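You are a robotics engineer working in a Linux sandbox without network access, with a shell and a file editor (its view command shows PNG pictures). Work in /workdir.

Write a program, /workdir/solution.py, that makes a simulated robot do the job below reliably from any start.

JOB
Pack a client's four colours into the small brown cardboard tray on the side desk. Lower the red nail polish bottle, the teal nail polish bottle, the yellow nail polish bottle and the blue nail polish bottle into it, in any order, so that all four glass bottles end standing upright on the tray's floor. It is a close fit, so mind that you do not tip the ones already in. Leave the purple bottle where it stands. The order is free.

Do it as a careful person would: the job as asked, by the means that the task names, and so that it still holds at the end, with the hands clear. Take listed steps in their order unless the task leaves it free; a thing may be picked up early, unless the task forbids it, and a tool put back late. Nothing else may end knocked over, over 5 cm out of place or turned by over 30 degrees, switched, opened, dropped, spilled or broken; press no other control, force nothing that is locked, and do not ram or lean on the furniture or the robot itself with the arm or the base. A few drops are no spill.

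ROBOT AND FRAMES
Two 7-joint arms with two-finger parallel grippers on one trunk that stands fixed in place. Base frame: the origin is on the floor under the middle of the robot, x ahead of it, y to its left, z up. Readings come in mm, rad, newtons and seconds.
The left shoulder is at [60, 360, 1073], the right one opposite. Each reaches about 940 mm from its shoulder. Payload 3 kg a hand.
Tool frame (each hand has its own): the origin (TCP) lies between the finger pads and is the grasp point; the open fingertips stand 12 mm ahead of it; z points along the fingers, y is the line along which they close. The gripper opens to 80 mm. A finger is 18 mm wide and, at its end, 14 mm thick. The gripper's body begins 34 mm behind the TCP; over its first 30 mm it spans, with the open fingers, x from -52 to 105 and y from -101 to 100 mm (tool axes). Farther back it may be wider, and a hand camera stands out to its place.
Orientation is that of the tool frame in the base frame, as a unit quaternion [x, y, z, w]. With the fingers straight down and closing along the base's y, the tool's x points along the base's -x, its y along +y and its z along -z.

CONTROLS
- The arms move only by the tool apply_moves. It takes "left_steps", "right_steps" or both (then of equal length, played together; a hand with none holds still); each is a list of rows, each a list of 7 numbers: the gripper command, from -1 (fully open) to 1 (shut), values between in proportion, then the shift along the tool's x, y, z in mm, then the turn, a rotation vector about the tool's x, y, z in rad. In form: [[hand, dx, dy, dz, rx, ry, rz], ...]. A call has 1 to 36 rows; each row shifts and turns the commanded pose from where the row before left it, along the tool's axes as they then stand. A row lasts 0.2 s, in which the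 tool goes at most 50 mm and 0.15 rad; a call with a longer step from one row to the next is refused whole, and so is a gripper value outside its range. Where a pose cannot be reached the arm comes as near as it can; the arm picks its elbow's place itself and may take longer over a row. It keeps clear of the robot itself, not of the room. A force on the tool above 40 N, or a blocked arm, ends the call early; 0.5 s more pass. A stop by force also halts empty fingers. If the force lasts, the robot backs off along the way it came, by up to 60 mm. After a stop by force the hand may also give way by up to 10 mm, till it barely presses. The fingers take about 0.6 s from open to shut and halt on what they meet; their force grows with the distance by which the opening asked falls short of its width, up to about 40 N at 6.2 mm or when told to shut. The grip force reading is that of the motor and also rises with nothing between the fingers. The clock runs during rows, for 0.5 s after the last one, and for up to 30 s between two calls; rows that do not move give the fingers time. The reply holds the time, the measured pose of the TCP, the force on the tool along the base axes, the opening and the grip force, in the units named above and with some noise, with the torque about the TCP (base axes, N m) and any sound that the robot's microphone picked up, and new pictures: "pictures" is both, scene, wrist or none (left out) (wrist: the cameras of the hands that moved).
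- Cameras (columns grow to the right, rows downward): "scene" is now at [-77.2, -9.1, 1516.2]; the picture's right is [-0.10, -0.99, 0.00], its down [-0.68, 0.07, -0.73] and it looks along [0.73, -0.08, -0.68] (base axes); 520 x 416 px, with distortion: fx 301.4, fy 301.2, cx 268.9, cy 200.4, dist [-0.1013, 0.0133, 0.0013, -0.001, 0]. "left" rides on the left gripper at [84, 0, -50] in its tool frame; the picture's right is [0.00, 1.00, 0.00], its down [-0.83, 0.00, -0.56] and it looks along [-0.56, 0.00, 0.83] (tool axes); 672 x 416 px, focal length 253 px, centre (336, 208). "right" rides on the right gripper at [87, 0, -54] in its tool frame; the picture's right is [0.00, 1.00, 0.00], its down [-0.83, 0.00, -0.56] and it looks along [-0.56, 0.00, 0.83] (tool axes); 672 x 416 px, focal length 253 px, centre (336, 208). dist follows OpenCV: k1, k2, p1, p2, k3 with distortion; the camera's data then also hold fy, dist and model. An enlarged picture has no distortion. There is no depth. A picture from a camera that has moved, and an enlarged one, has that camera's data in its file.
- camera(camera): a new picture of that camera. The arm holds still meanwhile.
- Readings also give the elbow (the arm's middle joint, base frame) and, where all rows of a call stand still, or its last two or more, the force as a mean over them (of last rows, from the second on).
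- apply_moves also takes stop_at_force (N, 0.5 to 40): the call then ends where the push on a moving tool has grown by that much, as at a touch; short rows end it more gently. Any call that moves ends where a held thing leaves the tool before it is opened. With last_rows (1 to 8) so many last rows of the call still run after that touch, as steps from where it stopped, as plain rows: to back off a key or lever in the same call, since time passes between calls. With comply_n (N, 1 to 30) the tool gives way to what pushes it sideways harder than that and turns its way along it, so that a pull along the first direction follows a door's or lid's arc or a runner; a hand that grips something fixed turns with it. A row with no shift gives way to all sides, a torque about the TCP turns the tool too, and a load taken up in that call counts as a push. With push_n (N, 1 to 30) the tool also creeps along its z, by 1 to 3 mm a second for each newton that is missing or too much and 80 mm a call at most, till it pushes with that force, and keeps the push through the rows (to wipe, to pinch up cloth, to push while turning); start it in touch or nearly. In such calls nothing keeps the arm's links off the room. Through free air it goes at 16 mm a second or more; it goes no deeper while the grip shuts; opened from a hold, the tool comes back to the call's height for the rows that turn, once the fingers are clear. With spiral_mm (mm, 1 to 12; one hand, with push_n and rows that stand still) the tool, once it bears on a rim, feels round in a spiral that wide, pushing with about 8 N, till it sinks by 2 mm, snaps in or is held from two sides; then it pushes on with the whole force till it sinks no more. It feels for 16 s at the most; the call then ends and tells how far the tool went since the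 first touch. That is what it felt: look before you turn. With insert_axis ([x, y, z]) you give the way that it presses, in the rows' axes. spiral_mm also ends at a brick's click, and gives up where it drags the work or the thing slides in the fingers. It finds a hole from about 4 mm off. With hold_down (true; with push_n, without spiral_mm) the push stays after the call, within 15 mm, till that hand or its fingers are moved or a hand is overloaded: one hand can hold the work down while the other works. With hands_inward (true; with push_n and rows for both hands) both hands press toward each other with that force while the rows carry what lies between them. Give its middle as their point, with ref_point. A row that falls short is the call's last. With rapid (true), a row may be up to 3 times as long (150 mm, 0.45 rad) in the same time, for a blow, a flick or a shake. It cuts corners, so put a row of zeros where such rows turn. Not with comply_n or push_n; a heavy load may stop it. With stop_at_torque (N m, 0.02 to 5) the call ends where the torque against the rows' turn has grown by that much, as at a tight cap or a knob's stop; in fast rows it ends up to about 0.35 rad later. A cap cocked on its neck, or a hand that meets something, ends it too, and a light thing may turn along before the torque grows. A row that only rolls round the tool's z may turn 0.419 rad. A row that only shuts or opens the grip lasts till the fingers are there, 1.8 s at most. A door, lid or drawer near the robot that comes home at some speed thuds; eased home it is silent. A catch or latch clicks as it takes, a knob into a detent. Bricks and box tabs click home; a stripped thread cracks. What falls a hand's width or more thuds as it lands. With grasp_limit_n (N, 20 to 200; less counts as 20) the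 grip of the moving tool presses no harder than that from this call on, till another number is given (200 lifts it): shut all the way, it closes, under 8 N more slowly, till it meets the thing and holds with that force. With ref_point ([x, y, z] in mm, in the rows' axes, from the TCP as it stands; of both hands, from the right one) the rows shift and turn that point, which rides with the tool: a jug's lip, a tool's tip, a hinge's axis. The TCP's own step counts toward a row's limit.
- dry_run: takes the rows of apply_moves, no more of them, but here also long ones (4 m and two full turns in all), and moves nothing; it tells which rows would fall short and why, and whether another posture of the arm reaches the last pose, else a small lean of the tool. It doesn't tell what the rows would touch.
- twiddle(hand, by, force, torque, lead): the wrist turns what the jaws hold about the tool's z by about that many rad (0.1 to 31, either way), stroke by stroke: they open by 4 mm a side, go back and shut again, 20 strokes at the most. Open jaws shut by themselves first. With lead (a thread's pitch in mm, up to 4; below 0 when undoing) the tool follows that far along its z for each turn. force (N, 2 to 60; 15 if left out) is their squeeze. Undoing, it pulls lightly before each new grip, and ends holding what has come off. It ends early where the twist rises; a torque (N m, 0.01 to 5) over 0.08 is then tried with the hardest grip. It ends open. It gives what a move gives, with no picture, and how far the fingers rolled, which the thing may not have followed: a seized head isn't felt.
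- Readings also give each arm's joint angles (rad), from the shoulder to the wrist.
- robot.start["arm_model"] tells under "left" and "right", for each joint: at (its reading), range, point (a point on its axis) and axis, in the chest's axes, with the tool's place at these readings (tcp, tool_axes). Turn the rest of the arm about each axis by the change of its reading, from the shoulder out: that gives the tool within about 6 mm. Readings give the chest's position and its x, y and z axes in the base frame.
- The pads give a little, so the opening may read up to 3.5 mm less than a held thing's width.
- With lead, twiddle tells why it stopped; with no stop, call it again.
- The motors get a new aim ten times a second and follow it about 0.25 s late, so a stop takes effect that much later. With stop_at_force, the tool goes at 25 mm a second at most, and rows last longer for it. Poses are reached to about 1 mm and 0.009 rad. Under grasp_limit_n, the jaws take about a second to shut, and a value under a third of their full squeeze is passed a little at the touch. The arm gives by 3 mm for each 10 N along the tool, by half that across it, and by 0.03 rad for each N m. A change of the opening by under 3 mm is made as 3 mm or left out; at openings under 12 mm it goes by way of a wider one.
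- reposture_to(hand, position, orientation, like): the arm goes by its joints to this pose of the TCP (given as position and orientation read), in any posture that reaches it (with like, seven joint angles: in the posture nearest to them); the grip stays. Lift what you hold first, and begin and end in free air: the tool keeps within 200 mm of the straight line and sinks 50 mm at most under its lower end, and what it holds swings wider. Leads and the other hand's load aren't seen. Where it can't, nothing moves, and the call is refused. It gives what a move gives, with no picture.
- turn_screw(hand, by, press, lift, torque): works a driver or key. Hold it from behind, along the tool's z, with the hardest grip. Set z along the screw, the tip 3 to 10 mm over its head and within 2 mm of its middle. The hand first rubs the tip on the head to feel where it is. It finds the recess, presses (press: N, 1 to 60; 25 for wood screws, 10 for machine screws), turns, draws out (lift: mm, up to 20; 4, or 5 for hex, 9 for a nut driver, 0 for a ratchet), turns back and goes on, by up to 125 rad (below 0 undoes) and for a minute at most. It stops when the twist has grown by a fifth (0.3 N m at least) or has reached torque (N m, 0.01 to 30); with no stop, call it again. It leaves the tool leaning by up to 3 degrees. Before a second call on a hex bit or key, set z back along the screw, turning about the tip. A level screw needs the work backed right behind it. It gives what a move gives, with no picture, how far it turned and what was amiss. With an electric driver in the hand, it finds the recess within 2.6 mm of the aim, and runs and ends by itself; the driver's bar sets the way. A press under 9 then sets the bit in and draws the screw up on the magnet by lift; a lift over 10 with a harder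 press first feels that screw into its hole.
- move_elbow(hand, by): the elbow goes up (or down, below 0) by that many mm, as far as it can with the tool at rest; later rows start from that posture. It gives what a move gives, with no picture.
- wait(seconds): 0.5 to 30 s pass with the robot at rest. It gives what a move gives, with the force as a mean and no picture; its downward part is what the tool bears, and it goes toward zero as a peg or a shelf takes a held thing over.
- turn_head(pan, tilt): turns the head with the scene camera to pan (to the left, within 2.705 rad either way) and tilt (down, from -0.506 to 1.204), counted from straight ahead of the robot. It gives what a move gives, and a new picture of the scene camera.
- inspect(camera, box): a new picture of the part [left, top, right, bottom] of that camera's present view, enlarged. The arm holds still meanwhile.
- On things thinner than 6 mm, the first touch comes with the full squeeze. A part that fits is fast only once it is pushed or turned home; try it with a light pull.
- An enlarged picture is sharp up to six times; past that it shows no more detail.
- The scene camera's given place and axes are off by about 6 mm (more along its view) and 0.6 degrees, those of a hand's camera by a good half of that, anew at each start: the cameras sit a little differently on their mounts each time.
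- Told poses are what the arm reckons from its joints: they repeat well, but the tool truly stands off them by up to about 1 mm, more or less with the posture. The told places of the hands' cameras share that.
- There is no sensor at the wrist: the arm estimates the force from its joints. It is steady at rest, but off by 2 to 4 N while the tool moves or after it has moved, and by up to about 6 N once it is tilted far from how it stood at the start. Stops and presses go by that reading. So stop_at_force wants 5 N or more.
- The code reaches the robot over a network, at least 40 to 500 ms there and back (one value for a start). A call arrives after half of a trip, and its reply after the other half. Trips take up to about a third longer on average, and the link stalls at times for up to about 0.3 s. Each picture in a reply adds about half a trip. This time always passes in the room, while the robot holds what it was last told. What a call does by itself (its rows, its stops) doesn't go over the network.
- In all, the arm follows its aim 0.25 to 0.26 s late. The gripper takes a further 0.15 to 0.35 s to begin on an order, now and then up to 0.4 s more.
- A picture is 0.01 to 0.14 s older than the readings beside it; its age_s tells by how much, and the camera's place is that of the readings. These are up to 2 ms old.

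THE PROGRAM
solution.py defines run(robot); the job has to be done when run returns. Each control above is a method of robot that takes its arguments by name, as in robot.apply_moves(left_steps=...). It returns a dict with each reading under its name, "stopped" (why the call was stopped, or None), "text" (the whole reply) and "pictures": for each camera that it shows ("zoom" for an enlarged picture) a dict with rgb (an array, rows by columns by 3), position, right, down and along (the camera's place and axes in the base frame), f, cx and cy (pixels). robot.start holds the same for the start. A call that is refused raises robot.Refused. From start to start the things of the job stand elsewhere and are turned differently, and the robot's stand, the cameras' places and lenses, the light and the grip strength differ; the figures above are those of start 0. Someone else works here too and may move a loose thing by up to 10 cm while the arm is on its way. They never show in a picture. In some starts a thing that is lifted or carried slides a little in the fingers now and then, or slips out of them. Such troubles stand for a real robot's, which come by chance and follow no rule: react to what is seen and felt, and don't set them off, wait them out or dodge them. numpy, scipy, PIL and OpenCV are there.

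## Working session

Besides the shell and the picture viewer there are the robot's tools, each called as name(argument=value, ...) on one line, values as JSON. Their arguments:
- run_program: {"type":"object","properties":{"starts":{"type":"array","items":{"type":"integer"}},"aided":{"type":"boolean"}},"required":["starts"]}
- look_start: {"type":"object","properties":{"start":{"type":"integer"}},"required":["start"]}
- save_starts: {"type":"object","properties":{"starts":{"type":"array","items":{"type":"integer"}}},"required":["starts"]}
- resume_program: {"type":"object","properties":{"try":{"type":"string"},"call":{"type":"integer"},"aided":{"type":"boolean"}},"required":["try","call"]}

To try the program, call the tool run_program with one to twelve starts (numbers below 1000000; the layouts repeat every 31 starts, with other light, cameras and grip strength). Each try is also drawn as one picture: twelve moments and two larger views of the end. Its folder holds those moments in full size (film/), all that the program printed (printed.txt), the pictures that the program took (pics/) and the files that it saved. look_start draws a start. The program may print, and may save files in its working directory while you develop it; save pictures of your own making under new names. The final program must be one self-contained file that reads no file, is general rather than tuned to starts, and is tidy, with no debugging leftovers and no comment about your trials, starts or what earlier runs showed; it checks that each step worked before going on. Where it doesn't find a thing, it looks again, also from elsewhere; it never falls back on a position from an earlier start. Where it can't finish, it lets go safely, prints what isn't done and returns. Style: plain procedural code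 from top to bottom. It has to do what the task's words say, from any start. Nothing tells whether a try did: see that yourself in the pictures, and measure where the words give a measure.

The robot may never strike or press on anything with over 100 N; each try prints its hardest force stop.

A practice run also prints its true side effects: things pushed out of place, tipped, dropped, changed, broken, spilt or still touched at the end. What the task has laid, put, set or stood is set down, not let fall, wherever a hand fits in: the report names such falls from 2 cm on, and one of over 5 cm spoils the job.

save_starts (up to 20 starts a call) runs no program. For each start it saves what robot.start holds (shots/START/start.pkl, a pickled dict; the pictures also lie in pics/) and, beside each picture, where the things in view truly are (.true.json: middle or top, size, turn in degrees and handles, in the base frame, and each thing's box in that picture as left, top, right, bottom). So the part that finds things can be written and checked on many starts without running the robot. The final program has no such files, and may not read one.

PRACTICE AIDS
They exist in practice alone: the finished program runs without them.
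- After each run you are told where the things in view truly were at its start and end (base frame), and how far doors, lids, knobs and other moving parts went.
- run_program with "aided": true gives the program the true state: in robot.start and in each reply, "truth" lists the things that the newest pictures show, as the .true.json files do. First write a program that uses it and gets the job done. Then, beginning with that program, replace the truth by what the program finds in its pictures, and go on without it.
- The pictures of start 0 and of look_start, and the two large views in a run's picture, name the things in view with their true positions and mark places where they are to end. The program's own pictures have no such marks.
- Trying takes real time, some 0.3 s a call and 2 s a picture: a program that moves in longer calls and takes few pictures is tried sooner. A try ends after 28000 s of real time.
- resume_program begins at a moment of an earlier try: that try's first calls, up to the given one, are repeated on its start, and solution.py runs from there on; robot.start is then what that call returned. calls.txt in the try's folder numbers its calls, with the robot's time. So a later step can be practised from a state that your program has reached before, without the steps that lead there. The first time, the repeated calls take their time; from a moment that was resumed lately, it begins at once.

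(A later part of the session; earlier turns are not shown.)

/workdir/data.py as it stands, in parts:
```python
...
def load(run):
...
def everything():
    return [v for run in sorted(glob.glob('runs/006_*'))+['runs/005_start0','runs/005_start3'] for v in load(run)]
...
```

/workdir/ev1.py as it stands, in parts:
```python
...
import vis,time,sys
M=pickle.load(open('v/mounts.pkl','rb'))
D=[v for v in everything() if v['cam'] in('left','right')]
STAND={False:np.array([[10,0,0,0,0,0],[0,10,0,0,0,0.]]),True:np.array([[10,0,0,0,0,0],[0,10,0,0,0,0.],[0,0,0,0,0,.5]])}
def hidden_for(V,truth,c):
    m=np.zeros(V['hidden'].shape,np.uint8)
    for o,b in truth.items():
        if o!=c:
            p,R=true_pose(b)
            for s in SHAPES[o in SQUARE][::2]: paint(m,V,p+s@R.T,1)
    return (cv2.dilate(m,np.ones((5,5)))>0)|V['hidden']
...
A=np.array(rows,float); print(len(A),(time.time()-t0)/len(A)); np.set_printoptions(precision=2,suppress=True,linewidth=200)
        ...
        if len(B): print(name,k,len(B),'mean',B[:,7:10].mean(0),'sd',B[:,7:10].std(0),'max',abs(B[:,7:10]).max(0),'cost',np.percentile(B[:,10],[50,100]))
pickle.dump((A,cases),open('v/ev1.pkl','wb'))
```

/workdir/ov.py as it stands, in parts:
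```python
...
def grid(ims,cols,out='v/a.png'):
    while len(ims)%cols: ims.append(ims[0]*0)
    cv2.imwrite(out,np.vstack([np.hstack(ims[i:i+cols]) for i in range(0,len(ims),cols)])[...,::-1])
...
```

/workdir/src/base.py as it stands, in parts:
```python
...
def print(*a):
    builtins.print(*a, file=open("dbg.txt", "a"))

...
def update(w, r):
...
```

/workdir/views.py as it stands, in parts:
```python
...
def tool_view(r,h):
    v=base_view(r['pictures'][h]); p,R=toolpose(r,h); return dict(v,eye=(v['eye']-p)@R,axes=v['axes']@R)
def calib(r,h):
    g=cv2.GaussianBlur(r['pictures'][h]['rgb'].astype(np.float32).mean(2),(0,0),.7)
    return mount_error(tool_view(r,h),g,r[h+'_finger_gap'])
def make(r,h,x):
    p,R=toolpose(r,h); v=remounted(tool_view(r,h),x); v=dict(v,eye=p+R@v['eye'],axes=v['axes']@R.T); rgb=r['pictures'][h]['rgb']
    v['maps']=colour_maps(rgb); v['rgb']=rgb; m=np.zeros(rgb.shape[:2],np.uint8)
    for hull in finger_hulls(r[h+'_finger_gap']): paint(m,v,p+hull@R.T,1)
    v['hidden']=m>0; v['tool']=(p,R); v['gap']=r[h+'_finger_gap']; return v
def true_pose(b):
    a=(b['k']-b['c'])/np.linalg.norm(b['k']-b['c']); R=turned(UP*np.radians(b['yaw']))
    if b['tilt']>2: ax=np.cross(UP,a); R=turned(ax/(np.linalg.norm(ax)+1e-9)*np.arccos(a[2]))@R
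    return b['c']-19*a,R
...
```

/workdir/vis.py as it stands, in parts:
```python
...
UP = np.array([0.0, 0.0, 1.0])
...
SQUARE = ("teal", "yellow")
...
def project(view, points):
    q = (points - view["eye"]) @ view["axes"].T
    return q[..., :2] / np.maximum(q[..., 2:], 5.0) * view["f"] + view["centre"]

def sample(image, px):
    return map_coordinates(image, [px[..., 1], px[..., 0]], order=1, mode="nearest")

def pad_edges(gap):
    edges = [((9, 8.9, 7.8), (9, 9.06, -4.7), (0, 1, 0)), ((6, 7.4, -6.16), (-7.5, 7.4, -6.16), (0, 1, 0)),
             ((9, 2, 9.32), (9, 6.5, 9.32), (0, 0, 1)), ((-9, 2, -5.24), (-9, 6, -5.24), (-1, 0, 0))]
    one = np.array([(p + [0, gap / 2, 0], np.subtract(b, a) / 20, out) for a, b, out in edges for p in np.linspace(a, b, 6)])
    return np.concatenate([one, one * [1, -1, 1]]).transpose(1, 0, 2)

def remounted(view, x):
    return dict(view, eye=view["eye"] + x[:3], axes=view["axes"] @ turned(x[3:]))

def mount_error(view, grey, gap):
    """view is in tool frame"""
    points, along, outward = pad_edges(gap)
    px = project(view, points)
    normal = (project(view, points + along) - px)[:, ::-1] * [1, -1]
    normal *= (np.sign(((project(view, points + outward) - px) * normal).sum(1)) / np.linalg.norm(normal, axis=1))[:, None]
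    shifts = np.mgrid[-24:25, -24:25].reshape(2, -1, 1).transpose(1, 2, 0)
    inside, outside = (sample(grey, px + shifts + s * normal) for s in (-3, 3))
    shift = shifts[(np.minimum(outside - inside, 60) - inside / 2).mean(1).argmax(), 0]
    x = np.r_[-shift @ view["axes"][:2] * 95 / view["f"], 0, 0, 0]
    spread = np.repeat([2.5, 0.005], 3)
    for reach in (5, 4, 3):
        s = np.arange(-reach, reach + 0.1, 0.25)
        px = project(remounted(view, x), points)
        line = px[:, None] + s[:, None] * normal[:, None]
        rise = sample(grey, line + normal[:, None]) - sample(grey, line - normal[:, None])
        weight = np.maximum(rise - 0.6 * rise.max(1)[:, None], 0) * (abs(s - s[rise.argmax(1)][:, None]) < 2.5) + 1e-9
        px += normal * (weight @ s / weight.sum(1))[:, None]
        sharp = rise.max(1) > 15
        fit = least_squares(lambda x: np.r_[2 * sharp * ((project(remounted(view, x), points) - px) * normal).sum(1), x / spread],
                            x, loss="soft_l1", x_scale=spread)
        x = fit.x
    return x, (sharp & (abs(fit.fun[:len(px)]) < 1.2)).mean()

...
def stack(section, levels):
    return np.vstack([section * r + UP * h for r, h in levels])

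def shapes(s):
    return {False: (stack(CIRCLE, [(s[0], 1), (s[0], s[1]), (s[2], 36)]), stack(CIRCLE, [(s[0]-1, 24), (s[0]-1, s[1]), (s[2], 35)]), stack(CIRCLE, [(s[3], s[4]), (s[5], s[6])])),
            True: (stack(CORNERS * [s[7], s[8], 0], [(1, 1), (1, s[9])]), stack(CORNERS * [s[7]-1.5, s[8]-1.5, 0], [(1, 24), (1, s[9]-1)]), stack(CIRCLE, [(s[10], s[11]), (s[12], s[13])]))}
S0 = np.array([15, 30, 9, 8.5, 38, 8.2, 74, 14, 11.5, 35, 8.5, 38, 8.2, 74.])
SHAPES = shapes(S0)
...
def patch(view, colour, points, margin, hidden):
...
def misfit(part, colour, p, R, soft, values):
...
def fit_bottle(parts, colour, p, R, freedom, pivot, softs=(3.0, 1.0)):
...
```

View /workdir/v/a.png

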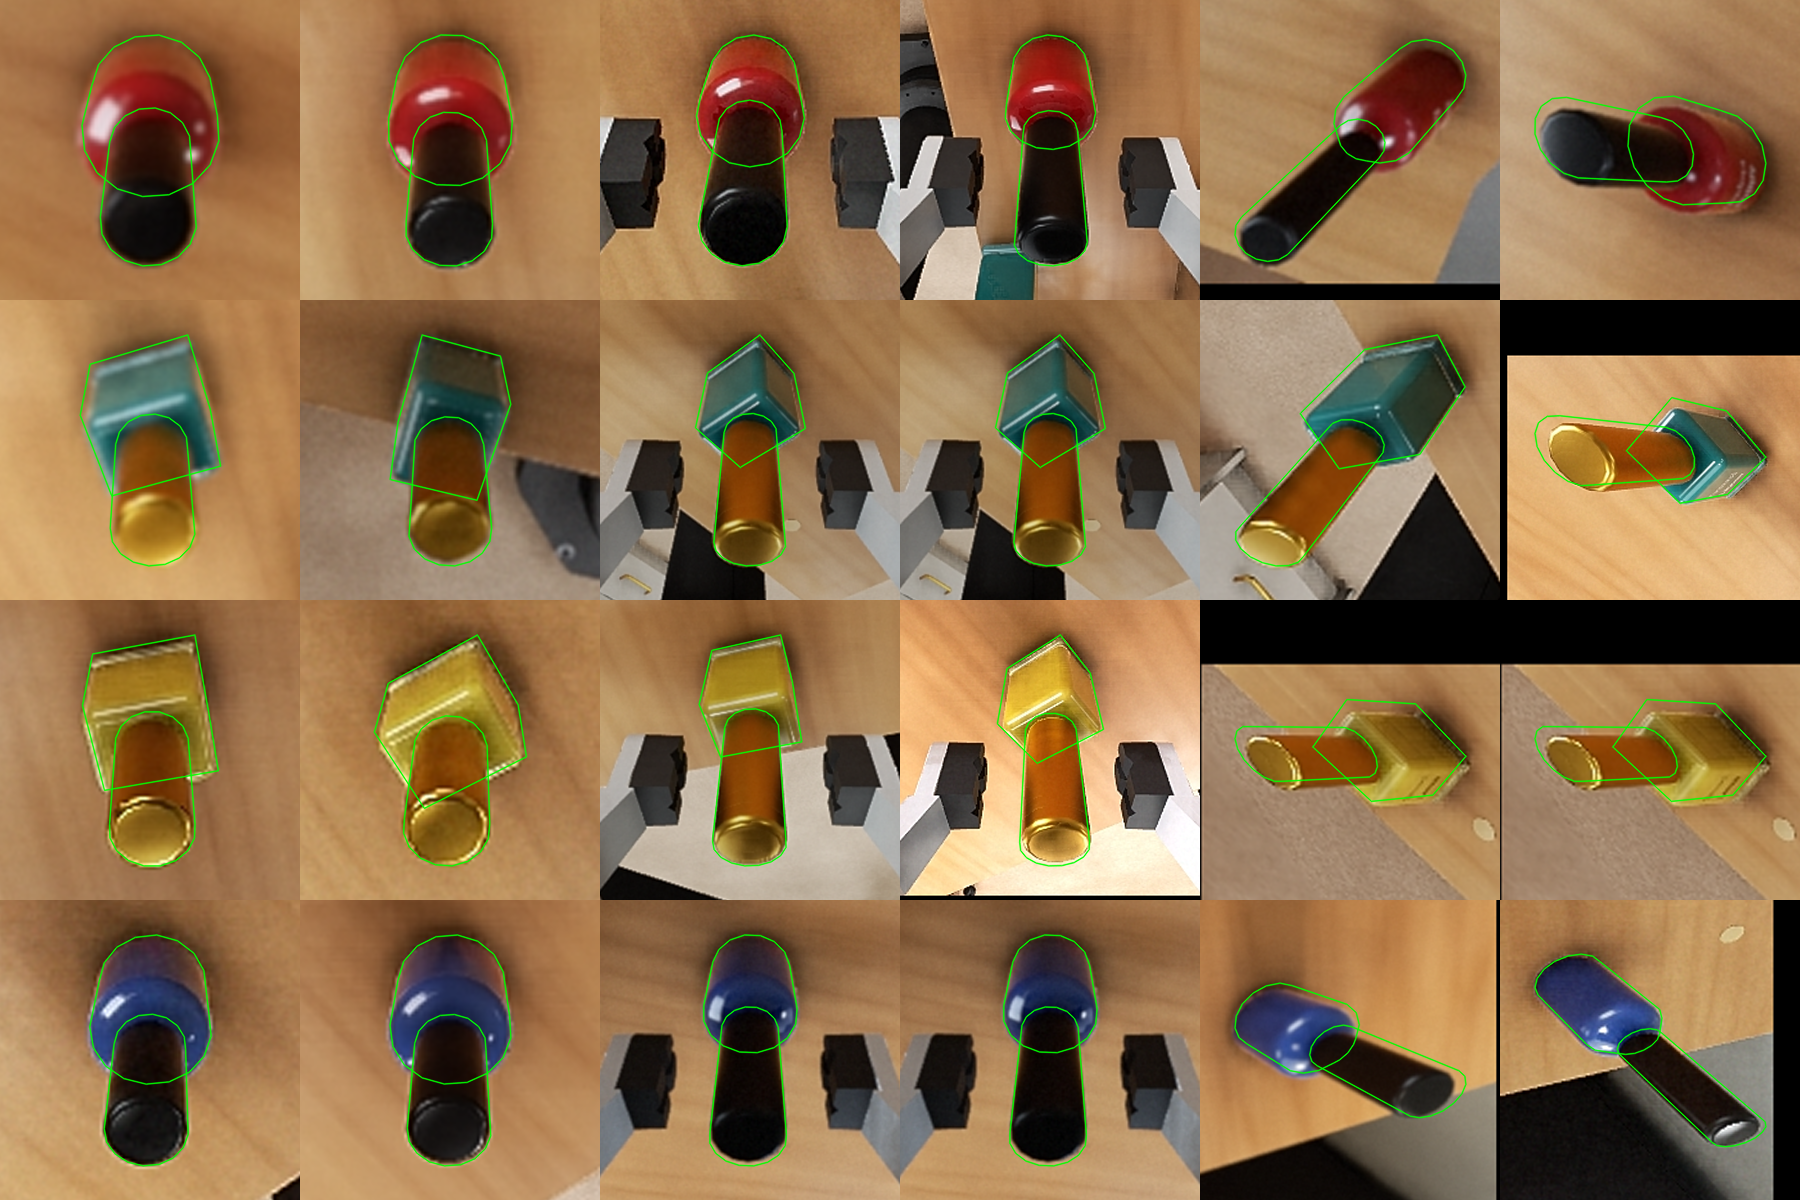

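```bash
cd /workdir; cat > t.py <<'EOF'
import pickle
for s in range(0,31,3):
    st=pickle.load(open(f'shots/{s}/start.pkl','rb'))
    print(s,[{k:v for k,v in p.items() if k in('f','fy','cx','cy','dist','model')} for c,p in st['pictures'].items() if c!='left'])
EOF
python3 t.py; cat shots/0/pics/000_right.json
```

```text
0 [{'f': 301.4, 'cx': 268.9, 'cy': 200.4, 'fy': 301.2, 'dist': array([-0.1013,  0.0133,  0.0013, -0.001 ,  0.    ]), 'model': 'radial'}, {'f': 253.3, 'cx': 336.0, 'cy': 208.0}]
3 [{'f': 274.0, 'cx': 268.9, 'cy': 200.4, 'fy': 273.8, 'dist': array([-0.1013,  0.0133,  0.0013, -0.001 ,  0.    ]), 'model': 'radial'}, {'f': 253.3, 'cx': 336.0, 'cy': 208.0}]
6 [{'f': 284.6, 'cx': 268.9, 'cy': 200.4, 'fy': 284.5, 'dist': array([-0.1013,  0.0133,  0.0013, -0.001 ,  0.    ]), 'model': 'radial'}, {'f': 253.3, 'cx': 336.0, 'cy': 208.0}]
9 [{'f': 262.7, 'cx': 268.9, 'cy': 200.4, 'fy': 262.5, 'dist': array([-0.1013,  0.0133,  0.0013, -0.001 ,  0.    ]), 'model': 'radial'}, {'f': 253.3, 'cx': 336.0, 'cy': 208.0}]
12 [{'f': 275.7, 'cx': 268.9, 'cy': 200.4, 'fy': 275.5, 'dist': array([-0.1013,  0.0133,  0.0013, -0.001 ,  0.    ]), 'model': 'radial'}, {'f': 253.3, 'cx': 336.0, 'cy': 208.0}]
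15 [{'f': 284.7, 'cx': 268.9, 'cy': 200.4, 'fy': 284.5, 'dist': array([-0.1013,  0.0133,  0.0013, -0.001 ,  0.    ]), 'model': 'radial'}, {'f': 253.3, 'cx': 336.0, 'cy': 208.0}]
18 [{'f': 261.0, 'cx': 268.9, 'cy': 200.4, 'fy': 260.9, 'dist': array([-0.1013,  0.0133,  0.0013, -0.001 ,  0.    ]), 'model': 'radial'}, {'f': 253.3, 'cx': 336.0, 'cy': 208.0}]
21 [{'f': 293.9, 'cx': 268.9, 'cy': 200.4, 'fy': 293.7, 'dist': array([-0.1013,  0.0133,  0.0013, -0.001 ,  0.    ]), 'model': 'radial'}, {'f': 253.3, 'cx': 336.0, 'cy': 208.0}]
24 [{'f': 255.2, 'cx': 268.9, 'cy': 200.4, 'fy': 255.1, 'dist': array([-0.1013,  0.0133,  0.0013, -0.001 ,  0.    ]), 'model': 'radial'}, {'f': 253.3, 'cx': 336.0, 'cy': 208.0}]
27 [{'f': 302.5, 'cx': 268.9, 'cy': 200.4, 'fy': 302.4, 'dist': array([-0.1013,  0.0133,  0.0013, -0.001 ,  0.    ]), 'model': 'radial'}, {'f': 253.3, 'cx': 336.0, 'cy': 208.0}]
30 [{'f': 245.2, 'cx': 268.9, 'cy': 200.4, 'fy': 245.1, 'dist': array([-0.1013,  0.0133,  0.0013, -0.001 ,  0.    ]), 'model': 'radial'}, {'f': 253.3, 'cx': 336.0, 'cy': 208.0}]
{"position": [427.8, -256.8, 1128.2], "right": [0.0007, 1.0, -0.0006], "down": [0.8259, -0.0002, 0.5638], "along": [0.5638, -0.0009, -0.8259], "f": 253.3, "cx": 336.0, "cy": 208.0, "age_s": 0.11}
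```

```bash
cd /workdir; cat > gl.py <<'EOF'
from views import *
import vis,time
M=pickle.load(open('v/mounts.pkl','rb')); D=[v for v in everything() if v['cam'] in('left','right')]; A,cases=pickle.load(open('v/ev1.pkl','rb'))
exec(open('ev1.py').read().split('def hidden_for')[1].split('rows=[]')[0].join(['def hidden_for','']))
np.set_printoptions(precision=3,suppress=True,linewidth=200)
im=np.full((416*2,672*2,3),255,np.uint8); out=[]
last=None
for j,(i,c) in enumerate(cases):
    if A[j,4]>0: continue
    v=D[i]
    if last!=i: V=make(v['reply'],v['cam'],M[v['start'],v['cam']]); last=i
    p,R=true_pose(v['truth'][c]); pts=p+np.vstack(SHAPES[c in SQUARE])@R.T
    part=patch(V,c,pts,5,hidden_for(V,v['truth'],c))
    fr=np.c_[V['axes'][:2]*10,np.zeros((2,3))]
    q,Q,cost=fit_bottle([part],c,p,R,fr,p,(1.0,))
    u0,u1=project(V,p+45*UP),project(V,q+45*UP); out.append((v['start'],*u0,*(u1-u0),cost))
    if cost<450: cv2.arrowedLine(im,tuple((u0*2).astype(int)),tuple((u0*2+(u1-u0)*15).astype(int)),[(0,0,255),(0,150,0),(255,0,0),(0,0,0),(200,0,200),(0,180,220),(180,180,0),(100,100,100),(0,100,255)][v['start']%9],1,cv2.LINE_AA)
cv2.imwrite('v/a.png',im); O=np.array(out); O=O[O[:,5]<450]
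for s in np.unique(O[:,0]):
    B=O[O[:,0]==s]; x=(B[:,1:3]-[336,208])/253.3; r2=(x**2).sum(1)[:,None]
    J=np.stack([np.tile([1,0],(len(x),1)),np.tile([0,1],(len(x),1)),x*r2*253.3],-1).reshape(-1,3); y=B[:,3:5].ravel(); k=np.linalg.lstsq(J,y,rcond=None)[0]
    J2=J.copy(); J2[:,2]=(x*253.3).ravel(); k2=np.linalg.lstsq(J2,y,rcond=None)[0]; print(s,len(B),k,(y-J@k).std(),k2,(y-J2@k2).std())
EOF
python3 gl.py
```

```text
0.0 13 [ 0.649  0.117 -0.025] 2.001963310698135 [ 0.643  0.63  -0.019] 1.9924791723358408
1.0 13 [ 0.419  2.258 -0.062] 1.6301274178511773 [ 0.349  2.749 -0.018] 1.671406681574236
2.0 22 [-0.501  1.435 -0.022] 1.3857088596153058 [-0.565  1.746 -0.015] 1.3160521904416773
3.0 18 [ 0.03   0.48  -0.008] 1.184999971806553 [ 0.032  0.72  -0.007] 1.2405784962665556
4.0 14 [-1.205  0.937 -0.008] 1.649765368423628 [-1.278  1.081 -0.005] 1.6699040152792433
5.0 14 [-0.452  0.024 -0.025] 1.3120921572611388 [-0.325  0.63  -0.02 ] 1.1034666324027749
6.0 23 [-0.757  0.388 -0.019] 1.5914489360500292 [-0.804  0.77  -0.016] 1.442250560147789
7.0 14 [-0.65  -0.022 -0.016] 1.0364790966923942 [-0.613  0.314 -0.014] 0.8900385546327865
8.0 26 [-0.438  0.758 -0.007] 1.2891322105509468 [-0.465  0.909 -0.005] 1.2721493755621534
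27.0 14 [ 1.494  0.394 -0.013] 1.0677106368984186 [ 1.634  0.67  -0.013] 0.8097075831584013
```

View /workdir/v/a.png

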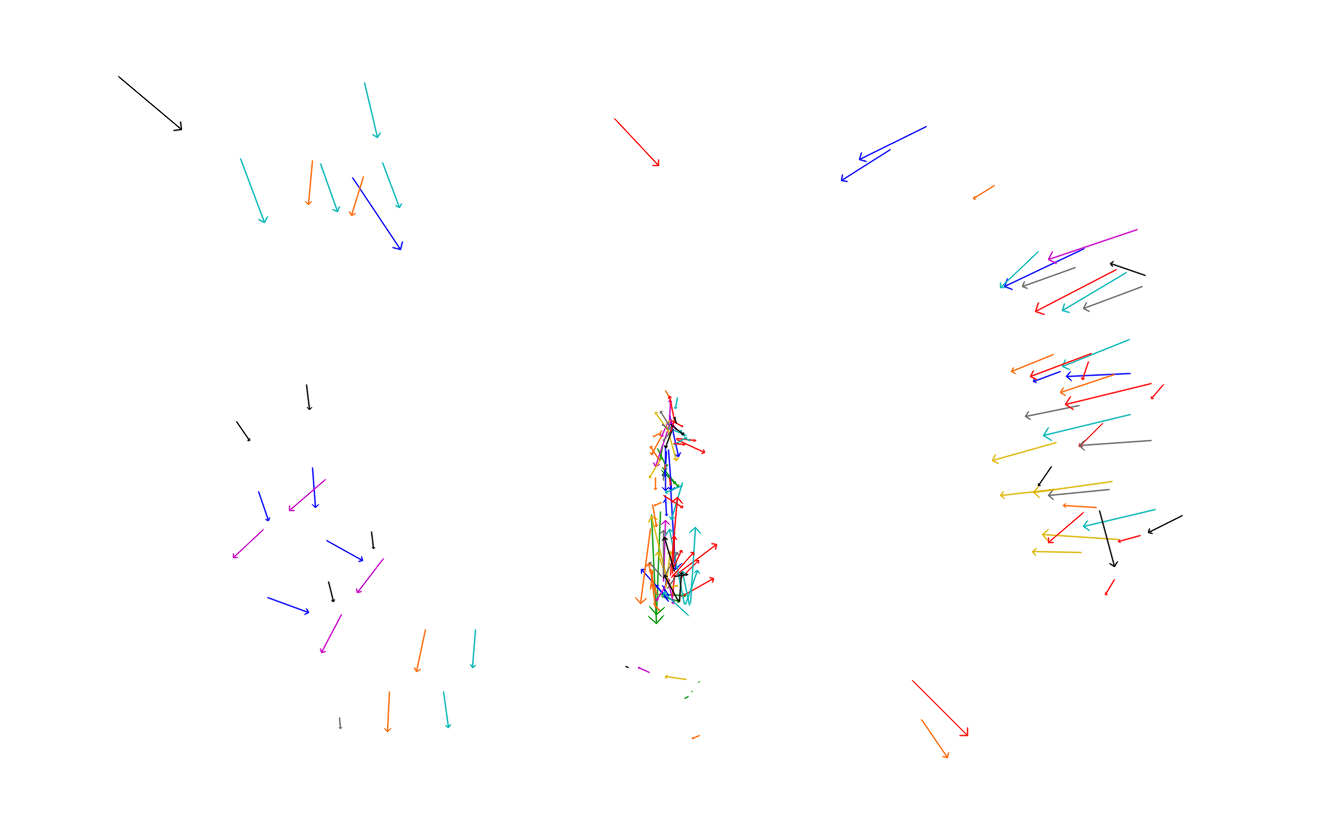

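```bash
cd /workdir; cat > ba.py <<'EOF'
from views import *
import vis,time
M=pickle.load(open('v/mounts.pkl','rb')); D=[v for v in everything() if v['cam'] in('left','right')]; A,cases=pickle.load(open('v/ev1.pkl','rb'))
exec(open('ev1.py').read().split('def hidden_for')[1].split('rows=[]')[0].join(['def hidden_for','']))
np.set_printoptions(precision=3,suppress=True,linewidth=200)
keys=list(M); bo=[]; last=None
for j,(i,c) in enumerate(cases):
    if A[j,4]>0 or c=='yellow': continue
    v=D[i]
    if last!=i: V=make(v['reply'],v['cam'],M[v['start'],v['cam']]); last=i
    p,R=true_pose(v['truth'][c]); pts=p+np.vstack(SHAPES[c in SQUARE])@R.T
    part=patch(V,c,pts,5,hidden_for(V,v['truth'],c))
    q,Q,cost=fit_bottle([part],c,p,R,np.c_[V['axes'][:2]*10,np.zeros((2,3))],p,(1.0,))
    tp,tR=V['tool']
    if cost<350: bo.append((keys.index((v['start'],v['cam'])),tool_view(v['reply'],v['cam']),(p+45*UP-tp)@tR,project(V,q+45*UP)))
po=[]
items=[(v['start'],v['cam'],v['reply']) for v in D]+[(s,h,pickle.load(open(f'shots/{s}/start.pkl','rb'))) for s,h in keys]
for s,h,r in items:
    gap=r[h+'_finger_gap']
    if gap<24: continue
    grey=cv2.GaussianBlur(r['pictures'][h]['rgb'].astype(np.float32).mean(2),(0,0),.7); tv=tool_view(r,h); x,q=mount_error(tv,grey,gap)
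    if q<.75: continue
    points,along,outward=pad_edges(gap); vv=remounted(tv,x); px=project(vv,points)
    normal=(project(vv,points+along)-px)[:,::-1]*[1,-1]; normal*=(np.sign(((project(vv,points+outward)-px)*normal).sum(1))/np.linalg.norm(normal,axis=1))[:,None]
    t=np.arange(-3,3.1,.25); line=px[:,None]+t[:,None]*normal[:,None]; rise=sample(grey,line+normal[:,None])-sample(grey,line-normal[:,None])
    wt=np.maximum(rise-.6*rise.max(1)[:,None],0)*(abs(t-t[rise.argmax(1)][:,None])<2.5)+1e-9
    po.append((keys.index((s,h)),tv,gap,px+normal*(wt@t/wt.sum(1))[:,None],normal,rise.max(1)>15))
print(len(bo),len(po))
E0=np.array([((9,8.9,7.8),(9,9.06,-4.7)),((6,7.4,-6.16),(-7.5,7.4,-6.16)),((9,2,9.32),(9,6.5,9.32)),((-9,2,-5.24),(-9,6,-5.24))],float)
def model(m):
    E=E0.copy(); E[0,:,0]+=m[0]; E[0,0,1]+=m[1]; E[0,1,1]+=m[2]; E[1,:,2]+=m[3]; E[1,0,1]+=m[4]; E[1,1,1]+=m[5]; E[2,:,0]+=m[0]; E[2,:,2]+=m[6]; E[3,:,2]+=m[7]; E[3,:,0]+=m[8]; return E
sp=np.repeat([2.5,.005],3); n=len(keys)
def pr(v,P,k):
    x=(project(v,P)-v['centre'])/v['f']; return v['centre']+v['f']*x*(1+k[0]*(x*x).sum(-1,keepdims=True)+k[1])
for free in ([0,0],[1,0],[0,1]):
    def res(z):
        X=z[:6*n].reshape(n,6)*sp; m=z[6*n:6*n+9]; k=z[-2:]*.01*free; E=model(m); P0=np.vstack([np.linspace(a,b,6) for a,b in E]); out=[z[:6*n],m/2,z[-2:]/3]
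        for i,tv,gap,u,nn,w in po:
            P=P0+[0,gap/2,0]; out.append(w*((pr(remounted(tv,X[i]),np.vstack([P,P*[1,-1,1]]),k)-u)*nn).sum(1)/.6)
        for i,tv,P,u in bo: out.append((pr(remounted(tv,X[i]),P,k)-u)/1.0)
        return np.concatenate(out)
    o=least_squares(res,np.r_[(np.array([M[k] for k in keys])/sp).ravel(),np.zeros(11)],loss='soft_l1',max_nfev=12)
    X=o.x[:6*n].reshape(n,6); print(free,o.cost,'k',o.x[-2:],'bottle rms',o.fun[-2*len(bo):].reshape(-1,2).std(0),'mount mean',X.mean(0),'sd',X.std(0)); print(model(o.x[6*n:]).round(2).tolist())
EOF
time python3 ba.py
```

```text
130 138
[0, 0] 4421.83550379199 k [0. 0.] bottle rms [1.472 1.398] mount mean [ 0.511 -0.141 -0.169  0.272  0.414  0.287] sd [1.657 0.786 1.549 1.379 1.448 1.854]
[[[8.92, 9.37, 7.8], [8.92, 9.5, -4.7]], [[6.0, 8.04, -6.5], [-7.5, 7.84, -6.5]], [[8.92, 2.0, 9.04], [8.92, 6.5, 9.04]], [[-11.07, 2.0, -4.76], [-11.07, 6.0, -4.76]]]
[1, 0] 4402.483007246373 k [1.629 0.   ] bottle rms [1.39  1.378] mount mean [ 1.002 -0.152 -0.518  0.317  0.836  0.316] sd [1.668 0.776 1.541 1.276 1.417 1.68 ]
[[[9.51, 9.48, 7.8], [9.51, 9.6, -4.7]], [[6.0, 8.28, -6.71], [-7.5, 8.03, -6.71]], [[9.51, 2.0, 8.5], [9.51, 6.5, 8.5]], [[-11.1, 2.0, -4.94], [-11.1, 6.0, -4.94]]]
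[0, 1] 4426.132453031994 k [0.    1.163] bottle rms [1.421 1.383] mount mean [ 0.976 -0.166 -0.669  0.337  0.724  0.367] sd [1.665 0.743 1.581 1.29  1.393 1.678]
[[[9.42, 9.34, 7.8], [9.42, 9.5, -4.7]], [[6.0, 8.05, -7.03], [-7.5, 7.82, -7.03]], [[9.42, 2.0, 8.54], [9.42, 6.5, 8.54]], [[-10.23, 2.0, -5.43], [-10.23, 6.0, -5.43]]]
real	0m46.634s
user	0m59.034s
sys	0m0.477s
```

```bash
cd /workdir; python3 - <<'EOF'
s=open('vis.py').read()
a=s.index('    edges = [((9'); b=s.index('    one = np.array')
s=s[:a]+'''    edges = [((8.9, 9.4, 7.8), (8.9, 9.5, -4.7), (0, 1, 0)), ((6, 8.05, -6.5), (-7.5, 7.85, -6.5), (0, 1, 0)),
             ((8.9, 2, 9.05), (8.9, 6.5, 9.05), (0, 0, 1)), ((-11.05, 2, -4.75), (-11.05, 6, -4.75), (-1, 0, 0))]
'''+s[b:]
s=s.replace('np.mgrid[-24:25, -24:25]','np.mgrid[-32:33, -32:33]').replace('np.repeat([2.5, 0.005], 3)','np.repeat([3.0, 0.005], 3)')
open('vis.py','w').write(s)
EOF
python3 views.py; python3 ev1.py
cat > sh.py <<'EOF'
from views import *
import vis,time
M=pickle.load(open('v/mounts.pkl','rb')); D=[v for v in everything() if v['cam'] in('left','right')]; A,cases=pickle.load(open('v/ev1.pkl','rb'))
exec(open('ev1.py').read().split('def hidden_for')[1].split('rows=[]')[0].join(['def hidden_for','']))
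np.set_printoptions(precision=2,suppress=True,linewidth=200)
P=[]; last=None
for j,(i,c) in enumerate(cases):
    if A[j,4]>0 or A[j,10]>380: continue
    v=D[i]
    if last!=i: V=make(v['reply'],v['cam'],M[v['start'],v['cam']]); last=i
    p,R=true_pose(v['truth'][c]); part=patch(V,c,p+np.vstack(SHAPES[c in SQUARE])@R.T,4,hidden_for(V,v['truth'],c)); P.append((part,c,p,R,[m[part['at']] for m in part['maps']]))
def cost(s):
    vis.SHAPES.update(shapes(s)); return np.concatenate([misfit(part,c,p,R,max(.8*part['scale'],.9),val) for part,c,p,R,val in P])
o=least_squares(lambda s:np.r_[cost(s),(s-S0)*5],S0,max_nfev=10); print(len(P),(cost(S0)**2).sum(),2*o.cost,o.x)
EOF
python3 sh.py
```

```text
(1, 'right') [1.  0.3 1.  1.  0.4 1.  1.  0.4 1.  1.  0.3]
    [-4.6  1.7  4.2 -1.5 -4.7 -2.7] [-6.9  1.9  4.2 -1.5 -0.6 -2.1] [0.8 0.1 0.2 0.6 1.7 0.4]
(2, 'right') [0.6 0.7]
366 0.05917358789287629
target hover 0 19 mean [1.49 0.22 0.  ] sd [1.16 0.39 0.  ] max [4.4  0.81 0.  ] cost [147.66 205.29]
target hover 1 9 mean [ 1.36 -0.11  0.57] sd [0.57 0.52 1.69] max [2.41 0.9  3.61] cost [ 95.1  137.95]
target hover 2 12 mean [-0.25 -0.19 -3.03] sd [0.89 0.41 4.05] max [1.71 0.85 8.25] cost [74.3  95.48]
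target hover 3 15 mean [1.09 0.18 0.  ] sd [1.08 0.39 0.  ] max [3.78 1.34 0.  ] cost [131.74 165.02]
target low 0 13 mean [-0.02  0.11  0.  ] sd [0.63 0.42 0.  ] max [1.34 0.76 0.  ] cost [162.81 203.97]
target low 1 9 mean [ 0.36  0.03 -1.62] sd [0.87 0.39 2.86] max [2.06 0.92 6.53] cost [117.59 142.17]
target low 2 10 mean [-1.85 -0.13 -3.53] sd [0.92 0.31 5.42] max [3.25 0.56 9.93] cost [136.12 211.91]
target low 3 11 mean [-0.14  0.15  0.  ] sd [0.46 0.36 0.  ] max [0.79 1.12 0.  ] cost [151.44 197.66]
other desk 0 8 mean [-1.28  1.5   0.  ] sd [1.36 1.24 0.  ] max [3.15 2.97 0.  ] cost [401.8  588.77]
other desk 1 27 mean [0.92 0.66 0.47] sd [1.5  0.73 4.37] max [3.79 1.8  7.99] cost [223.84 364.24]
other desk 2 1 mean [-2.17  2.73 -5.09] sd [0. 0. 0.] max [2.17 2.73 5.09] cost [214.54 214.54]
other desk 3 43 mean [ 0.7  -1.07  0.  ] sd [2.85 1.43 0.  ] max [7.65 3.71 0.  ] cost [ 616.62 2010.23]
other desk 4 28 mean [-1.52 -1.28  0.  ] sd [1.3  0.68 0.  ] max [3.6  2.39 0.  ] cost [385.62 591.94]
tray 0 49 mean [2.42 1.89 0.  ] sd [3.42 3.02 0.  ] max [ 9.69 11.75  0.  ] cost [1041.49 1422.47]
tray 1 54 mean [2.05 0.1  0.37] sd [1.73 1.2  3.09] max [5.86 3.48 7.5 ] cost [108.34 696.22]
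tray 2 50 mean [0.28 0.27 1.2 ] sd [1.84 0.94 6.18] max [ 5.37  2.74 14.07] cost [130.97 661.89]
tray 3 8 mean [ 1.01 -0.8   0.  ] sd [0.53 0.89 0.  ] max [1.7  1.95 0.  ] cost [1135.71 1256.01]
160 39629.976129448754 28272.919963303935 [14.59 28.75  8.75  7.1  39.41  7.66 72.95 12.88 10.72 36.3   7.59 39.55  7.83 72.05]
numpy/_core/fromnumeric.py:3860: RuntimeWarning: Mean of empty slice.
  return _methods._mean(a, axis=axis, dtype=dtype,
numpy/_core/_methods.py:144: RuntimeWarning: invalid value encountered in scalar divide
  ret = ret.dtype.type(ret / rcount)
Traceback (most recent call last):
  File "/workdir/views.py", line 29, in <module>
    print('   ',np.round(L[0][1]*[1,1,1,1e3,1e3,1e3],1),np.round(np.median(good,0)*[1,1,1,1e3,1e3,1e3],1),np.round(good.std(0)*[1,1,1,1e3,1e3,1e3],1))
                                                                 ~~~~~~~~~~~~~~~~~^~~~~~~~~~~~~~~~~~~~
TypeError: can't multiply sequence by non-int of type 'numpy.float64'
```

```bash
cd /workdir; python3 - <<'EOF'
s=open('vis.py').read()
a=s.index('    shifts = np.mgrid'); b=s.index('    spread = np.repeat')
s=s[:a]+'''    shifts = np.mgrid[-12:12.1:0.75, -12:12.1:0.75, -12:12.1:1.5].reshape(3, -1).T @ view["axes"]
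    trial = project(view, points - shifts[:, None])
    inside, outside = (sample(grey, trial + s * normal) for s in (-2.5, 2.5))
    x = np.r_[shifts[(np.minimum(outside - inside, 60) - inside / 2).mean(1).argmax()], 0, 0, 0]
'''+s[b:]
open('vis.py','w').write(s)
EOF
cat > t.py <<'EOF'
from views import *
from ov import grid
D=[v for v in everything() if v['cam'] in('left','right')]
items=[(v['cam'],v['reply']) for v in D if v['reply'][v['cam']+'_finger_gap']>24][::11]+[('right',pickle.load(open(f'shots/{s}/start.pkl','rb'))) for s in (2,7)]
ims=[]
for h,r in items:
    x,q=calib(r,h); v=remounted(tool_view(r,h),x); u=project(v,pad_edges(r[h+'_finger_gap'])[0][:24]); m=u.mean(0); k=4; size=340
    im=cv2.warpAffine(r['pictures'][h]['rgb'],np.array([[k,0,size/2-k*m[0]],[0,k,size/2-k*m[1]]]),(size,size),flags=cv2.INTER_CUBIC); im=(255*(im/255.)**.6).astype(np.uint8)
    for p in (u-m)*k+size/2: cv2.circle(im,tuple(p.round().astype(int)),2,(255,0,0),-1)
    cv2.putText(im,'%.2f'%q,(5,20),0,.7,(0,255,0),2); ims.append(im)
grid(ims,5)
EOF
python3 t.py; python3 views.py
```

```text
(1, 'right') [1. 1. 1. 1. 1. 1. 1. 1. 1. 1. 1.]
    [-4.9  1.6  4.6  0.1 -2.7 -0.6] [-6.9  1.8  4.3 -1.4 -0.5 -1.6] [0.6 0.3 0.2 0.8 1.6 0.8]
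(2, 'right') [1. 1.]
    [-4.6 -1.1  5.9  9.2 -7.7 -2.2] [-4.1 -1.4  5.8  9.2 -9.7 -2.8] [0.5 0.2 0.1 0.  2.  0.6]
(2, 'left') [1.  1.  1.  0.9 1.  1.  1.  1.  1.  0.9 1.  1.  1.  1.  1.  1. ]
    [ 3.7  1.9 -1.7 -3.4  3.5  1.8] [ 3.2  1.6 -1.9 -2.2  4.7  0.5] [0.2 0.2 0.3 0.9 1.6 0.7]
(27, 'right') [1.  1.  1.  1.  0.8 0.9 1.  0.9 1.  1.  1. ]
    [-3.4 -1.3 -1.1 -5.1  1.2 -0.5] [-1.  -1.7 -0.8 -4.5  1.4 -1.7] [0.7 0.2 0.3 1.4 1.6 0.8]
(27, 'left') [1.  1.  1.  0.9]
    [ 5.2  0.5 -2.  -2.7  0.4 -0.8] [ 4.5 -0.  -2.4 -5.4  1.8  0.5] [0.3 0.3 0.2 1.3 0.9 0.6]
(4, 'right') [1.  1.  0.9 1.  1.  1.  1.  1.  1.  1.  0.9 1.  1.  0.9]
    [-1.6 -0.4  0.2 -1.4 -0.2  1.8] [-2.8  1.3  0.1 -0.3  0.1 -0.7] [0.4 0.5 0.2 0.9 1.  1. ]
(5, 'right') [1.  1.  0.8 1.  0.7 1.  1.  1. ]
    [ 2.9  1.5 -3.5 -1.8 -3.9  0.3] [ 4.6 -0.1 -2.8 -1.8 -1.3 -1.7] [0.6 0.6 0.3 1.  1.3 1. ]
(5, 'left') [0.8 1.  1.  1.  1.  1.  1. ]
    [-0.2  1.4  2.3 -1.8 -3.2 -0.7] [-1.5  0.8  2.3 -0.8 -1.   0.9] [0.5 0.3 0.3 0.7 1.  0.9]
(6, 'right') [1.  1.  1.  1.  0.9 1.  1.  0.9 0.9 1.  1.  1.  1.  0.9 0.8 0.9 1. ]
    [ -0.8  -3.4   2.8  -3.9 -13.5  -1.3] [  1.7  -3.    3.1  -1.8 -12.4  -3.5] [0.7 0.2 0.4 1.6 4.3 1.9]
(7, 'right') [1.  1.  1.  1.  0.9 1.  1.  0.9 0.9 1.  1.  1.  1.  1. ]
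    [ 7.6  1.8 -8.5  1.3  2.1 -3. ] [ 7.7  0.5 -8.5  1.2  3.5 -4.6] [0.2 0.4 0.2 0.8 1.7 1.5]
(8, 'right') [1.  1.  1.  1.  1.  1.  1.  0.8 1.  1.  1.  1.  1.  0.9 0.9 1.  0.8 0.9
 1.  1. ]
    [ 7.9  5.1 -5.   0.5 -2.2 -2.4] [ 6.9  3.3 -4.9 -0.7 -1.2 -2.5] [0.4 0.4 0.2 1.4 1.7 1.9]
(0, 'right') [1.  0.8 1.  0.9 0.8 1.  1.  1.  1.  1.  1.  0.8 0.9 1. ]
    [ 3.   0.4 -3.1  3.1  9.1 -3.8] [ 1.7 -1.4 -3.5  0.   9.2 -6. ] [0.5 0.6 0.4 1.9 4.1 2.3]
(3, 'right') [1.  0.9 0.9 1.  1.  1.  1.  0.9]
    [ 2.  -1.4 -3.9 -3.2  6.7  3. ] [ 3.5 -0.1 -3.9 -3.1  1.9 -1.5] [0.5 0.5 0.4 0.8 2.3 1.7]
(3, 'left') [1.  0.9 0.9 0.9 0.9 1.  0.9]
    [-0.2 -0.6  4.6  3.2 -1.1 -1.1] [-0.4 -1.4  3.8  1.6 -6.3 -1.3] [0.2 0.4 0.4 2.2 3.8 0.6]
```

View /workdir/v/a.png

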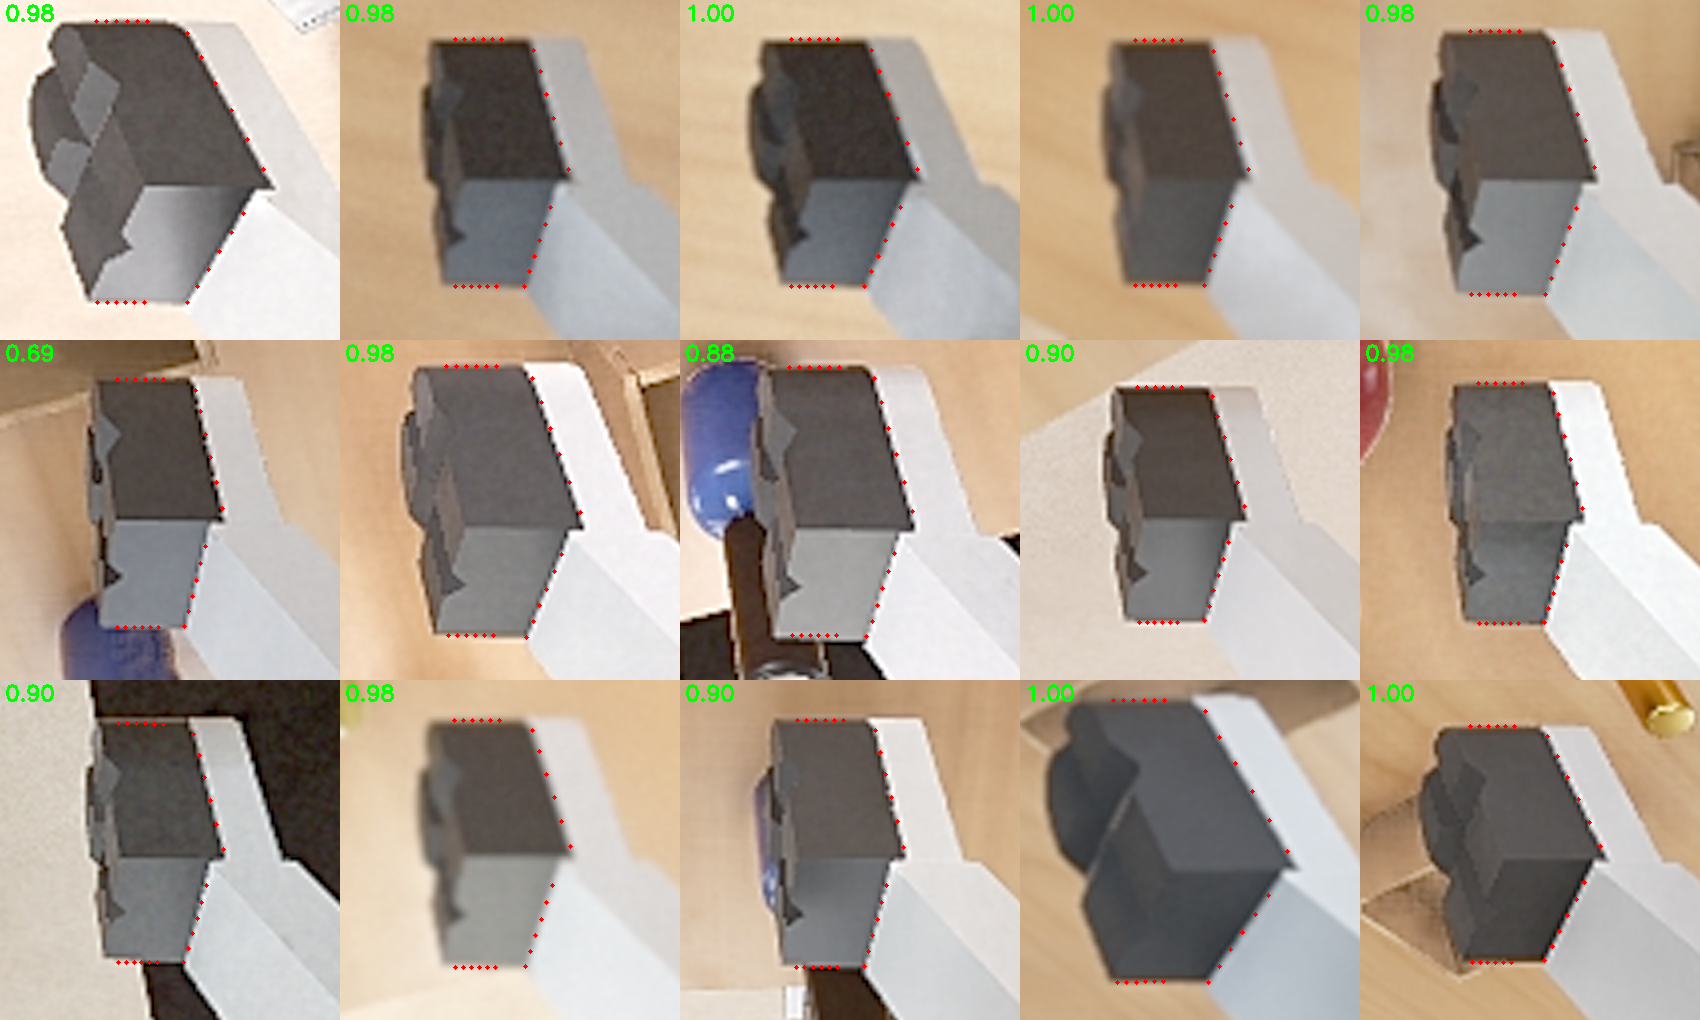

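```bash
cd /workdir; cat > t.py <<'EOF'
from views import *
np.set_printoptions(precision=2,suppress=True,linewidth=200)
for run in ('runs/006_start1','runs/006_start27','runs/006_start6'):
    D=[v for v in load(run) if v['cam']=='right']
    for r in [pickle.load(open(f'shots/{D[0]["start"]}/start.pkl','rb'))]+[v['reply'] for v in D[:9]]:
        tv=tool_view(r,'right'); x,q=calib(r,'right'); v=remounted(tv,x); print(r['right_finger_gap'],tv['eye'],tv['axes'][2]*100,v['eye'],v['axes'][2]*100,r['pictures']['right']['age_s'],round(q,2))
    print()
EOF
python3 t.py
```

```text
80.0 [ 85.6    0.47 -53.2 ] [-56.37  -0.1   82.61] [ 80.69   2.12 -48.62] [-56.15  -0.13  82.76] 0.027 1.0
80.0 [ 87.83  -0.77 -52.87] [-56.31   0.13  82.64] [ 80.52   2.04 -48.82] [-55.9   -0.02  82.92] 0.043 0.98
40.0 [ 87.81   0.37 -53.05] [-56.23   0.04  82.69] [ 80.75   2.18 -48.56] [-56.19  -0.23  82.72] 0.037 0.98
40.0 [ 87.79   0.16 -52.39] [-56.31   0.1   82.63] [ 80.75   2.06 -48.54] [-56.19  -0.13  82.71] 0.04 1.0
0.0 [ 87.76  -0.02 -53.13] [-56.08   0.17  82.79] [ 82.31   2.12 -64.76] [-45.42   0.23  89.08] 0.022 0.52
60.2 [ 87.5    0.13 -52.91] [-56.23   0.18  82.7 ] [ 80.78   1.88 -48.5 ] [-56.23   0.05  82.7 ] 0.034 1.0
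40.1 [ 87.74   0.06 -52.7 ] [-56.2    0.05  82.71] [ 80.67   2.09 -48.38] [-56.28  -0.15  82.66] 0.05 0.98
40.1 [ 87.45   0.13 -52.76] [-56.07   0.19  82.8 ] [ 80.59   2.02 -48.56] [-56.11  -0.08  82.77] 0.05 1.0
0.0 [ 87.81   0.06 -52.68] [-56.31   0.27  82.63] [ 91.78   2.14 -53.91] [-56.1    0.16  82.78] 0.042 0.56
59.7 [ 87.31   0.28 -53.06] [-56.18   0.22  82.73] [ 80.7    1.91 -48.52] [-56.19   0.02  82.72] 0.031 1.0

79.9 [ 87.7  -0.2 -53.2] [-56.26   0.03  82.68] [ 84.26  -1.53 -54.29] [-56.36  -0.41  82.61] 0.029 0.96
79.9 [ 85.78   0.79 -53.44] [-56.18  -0.1   82.73] [ 84.18  -1.29 -54.37] [-56.24  -0.57  82.68] 0.036 1.0
40.0 [ 85.56  -0.01 -53.5 ] [-56.3   -0.03  82.64] [ 84.41  -1.58 -54.31] [-56.39  -0.35  82.58] 0.025 1.0
40.0 [ 85.64   0.31 -53.64] [-56.28  -0.    82.67] [ 84.45  -1.36 -54.32] [-56.42  -0.59  82.57] 0.036 0.98
16.0 [ 85.36   0.03 -53.54] [-56.38  -0.01  82.59] [ 84.5   -1.53 -54.68] [-56.24  -0.47  82.68] 0.05 0.9
16.0 [ 85.62   0.08 -53.36] [-56.33   0.16  82.62] [ 84.53  -1.9  -54.69] [-56.24  -0.18  82.68] 0.043 0.88
25.9 [ 85.38   0.01 -53.77] [-56.25   0.1   82.68] [ 84.44  -1.54 -54.38] [-56.35  -0.32  82.61] 0.032 0.83
39.9 [ 85.38   0.28 -53.51] [-56.33   0.11  82.62] [ 84.34  -1.84 -54.43] [-56.24  -0.08  82.68] 0.047 0.88
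39.9 [ 85.51   0.32 -53.54] [-56.19  -0.06  82.72] [ 84.4   -1.43 -54.38] [-56.34  -0.5   82.62] 0.041 1.0
16.1 [ 85.48  -0.02 -53.5 ] [-56.33   0.1   82.63] [ 84.49  -1.65 -54.43] [-56.38  -0.34  82.59] 0.018 0.96

79.9 [ 87.81   0.08 -53.12] [-56.27  -0.01  82.68] [ 87.05  -3.34 -50.29] [-55.14  -0.41  83.43] 0.038 0.98
79.9 [ 85.51  -0.11 -53.26] [-56.25  -0.17  82.68] [ 87.08  -3.14 -50.21] [-55.21  -0.55  83.38] 0.046 1.0
40.0 [ 85.38  -0.43 -53.52] [-56.24  -0.28  82.68] [ 87.23  -3.18 -50.14] [-55.28  -0.58  83.32] 0.028 0.98
40.0 [ 85.46  -0.61 -53.58] [-56.12  -0.1   82.76] [ 86.99  -3.28 -50.51] [-54.94  -0.47  83.55] 0.046 0.98
16.3 [ 85.59  -0.77 -53.41] [-56.22  -0.12  82.7 ] [ 87.18  -3.36 -50.9 ] [-54.72  -0.42  83.7 ] 0.042 0.92
16.3 [ 85.49  -0.54 -53.49] [-56.25  -0.18  82.68] [ 87.31  -3.45 -50.82] [-54.79  -0.39  83.65] 0.041 0.96
26.3 [ 85.64  -0.34 -53.52] [-56.34  -0.3   82.61] [ 87.05  -3.09 -51.11] [-54.55  -0.61  83.81] 0.049 0.94
40.0 [ 85.46  -0.34 -53.68] [-56.13  -0.14  82.76] [ 87.04  -3.28 -50.11] [-55.25  -0.42  83.35] 0.024 1.0
40.0 [ 85.28   0.   -53.3 ] [-56.16  -0.21  82.75] [ 87.05  -3.02 -50.07] [-55.29  -0.65  83.33] 0.036 0.98
0.0 [ 85.23  -0.55 -53.3 ] [-56.25  -0.27  82.69] [ 82.56  -3.69 -68.65] [-40.78  -0.25  91.31] 0.031 0.38
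```

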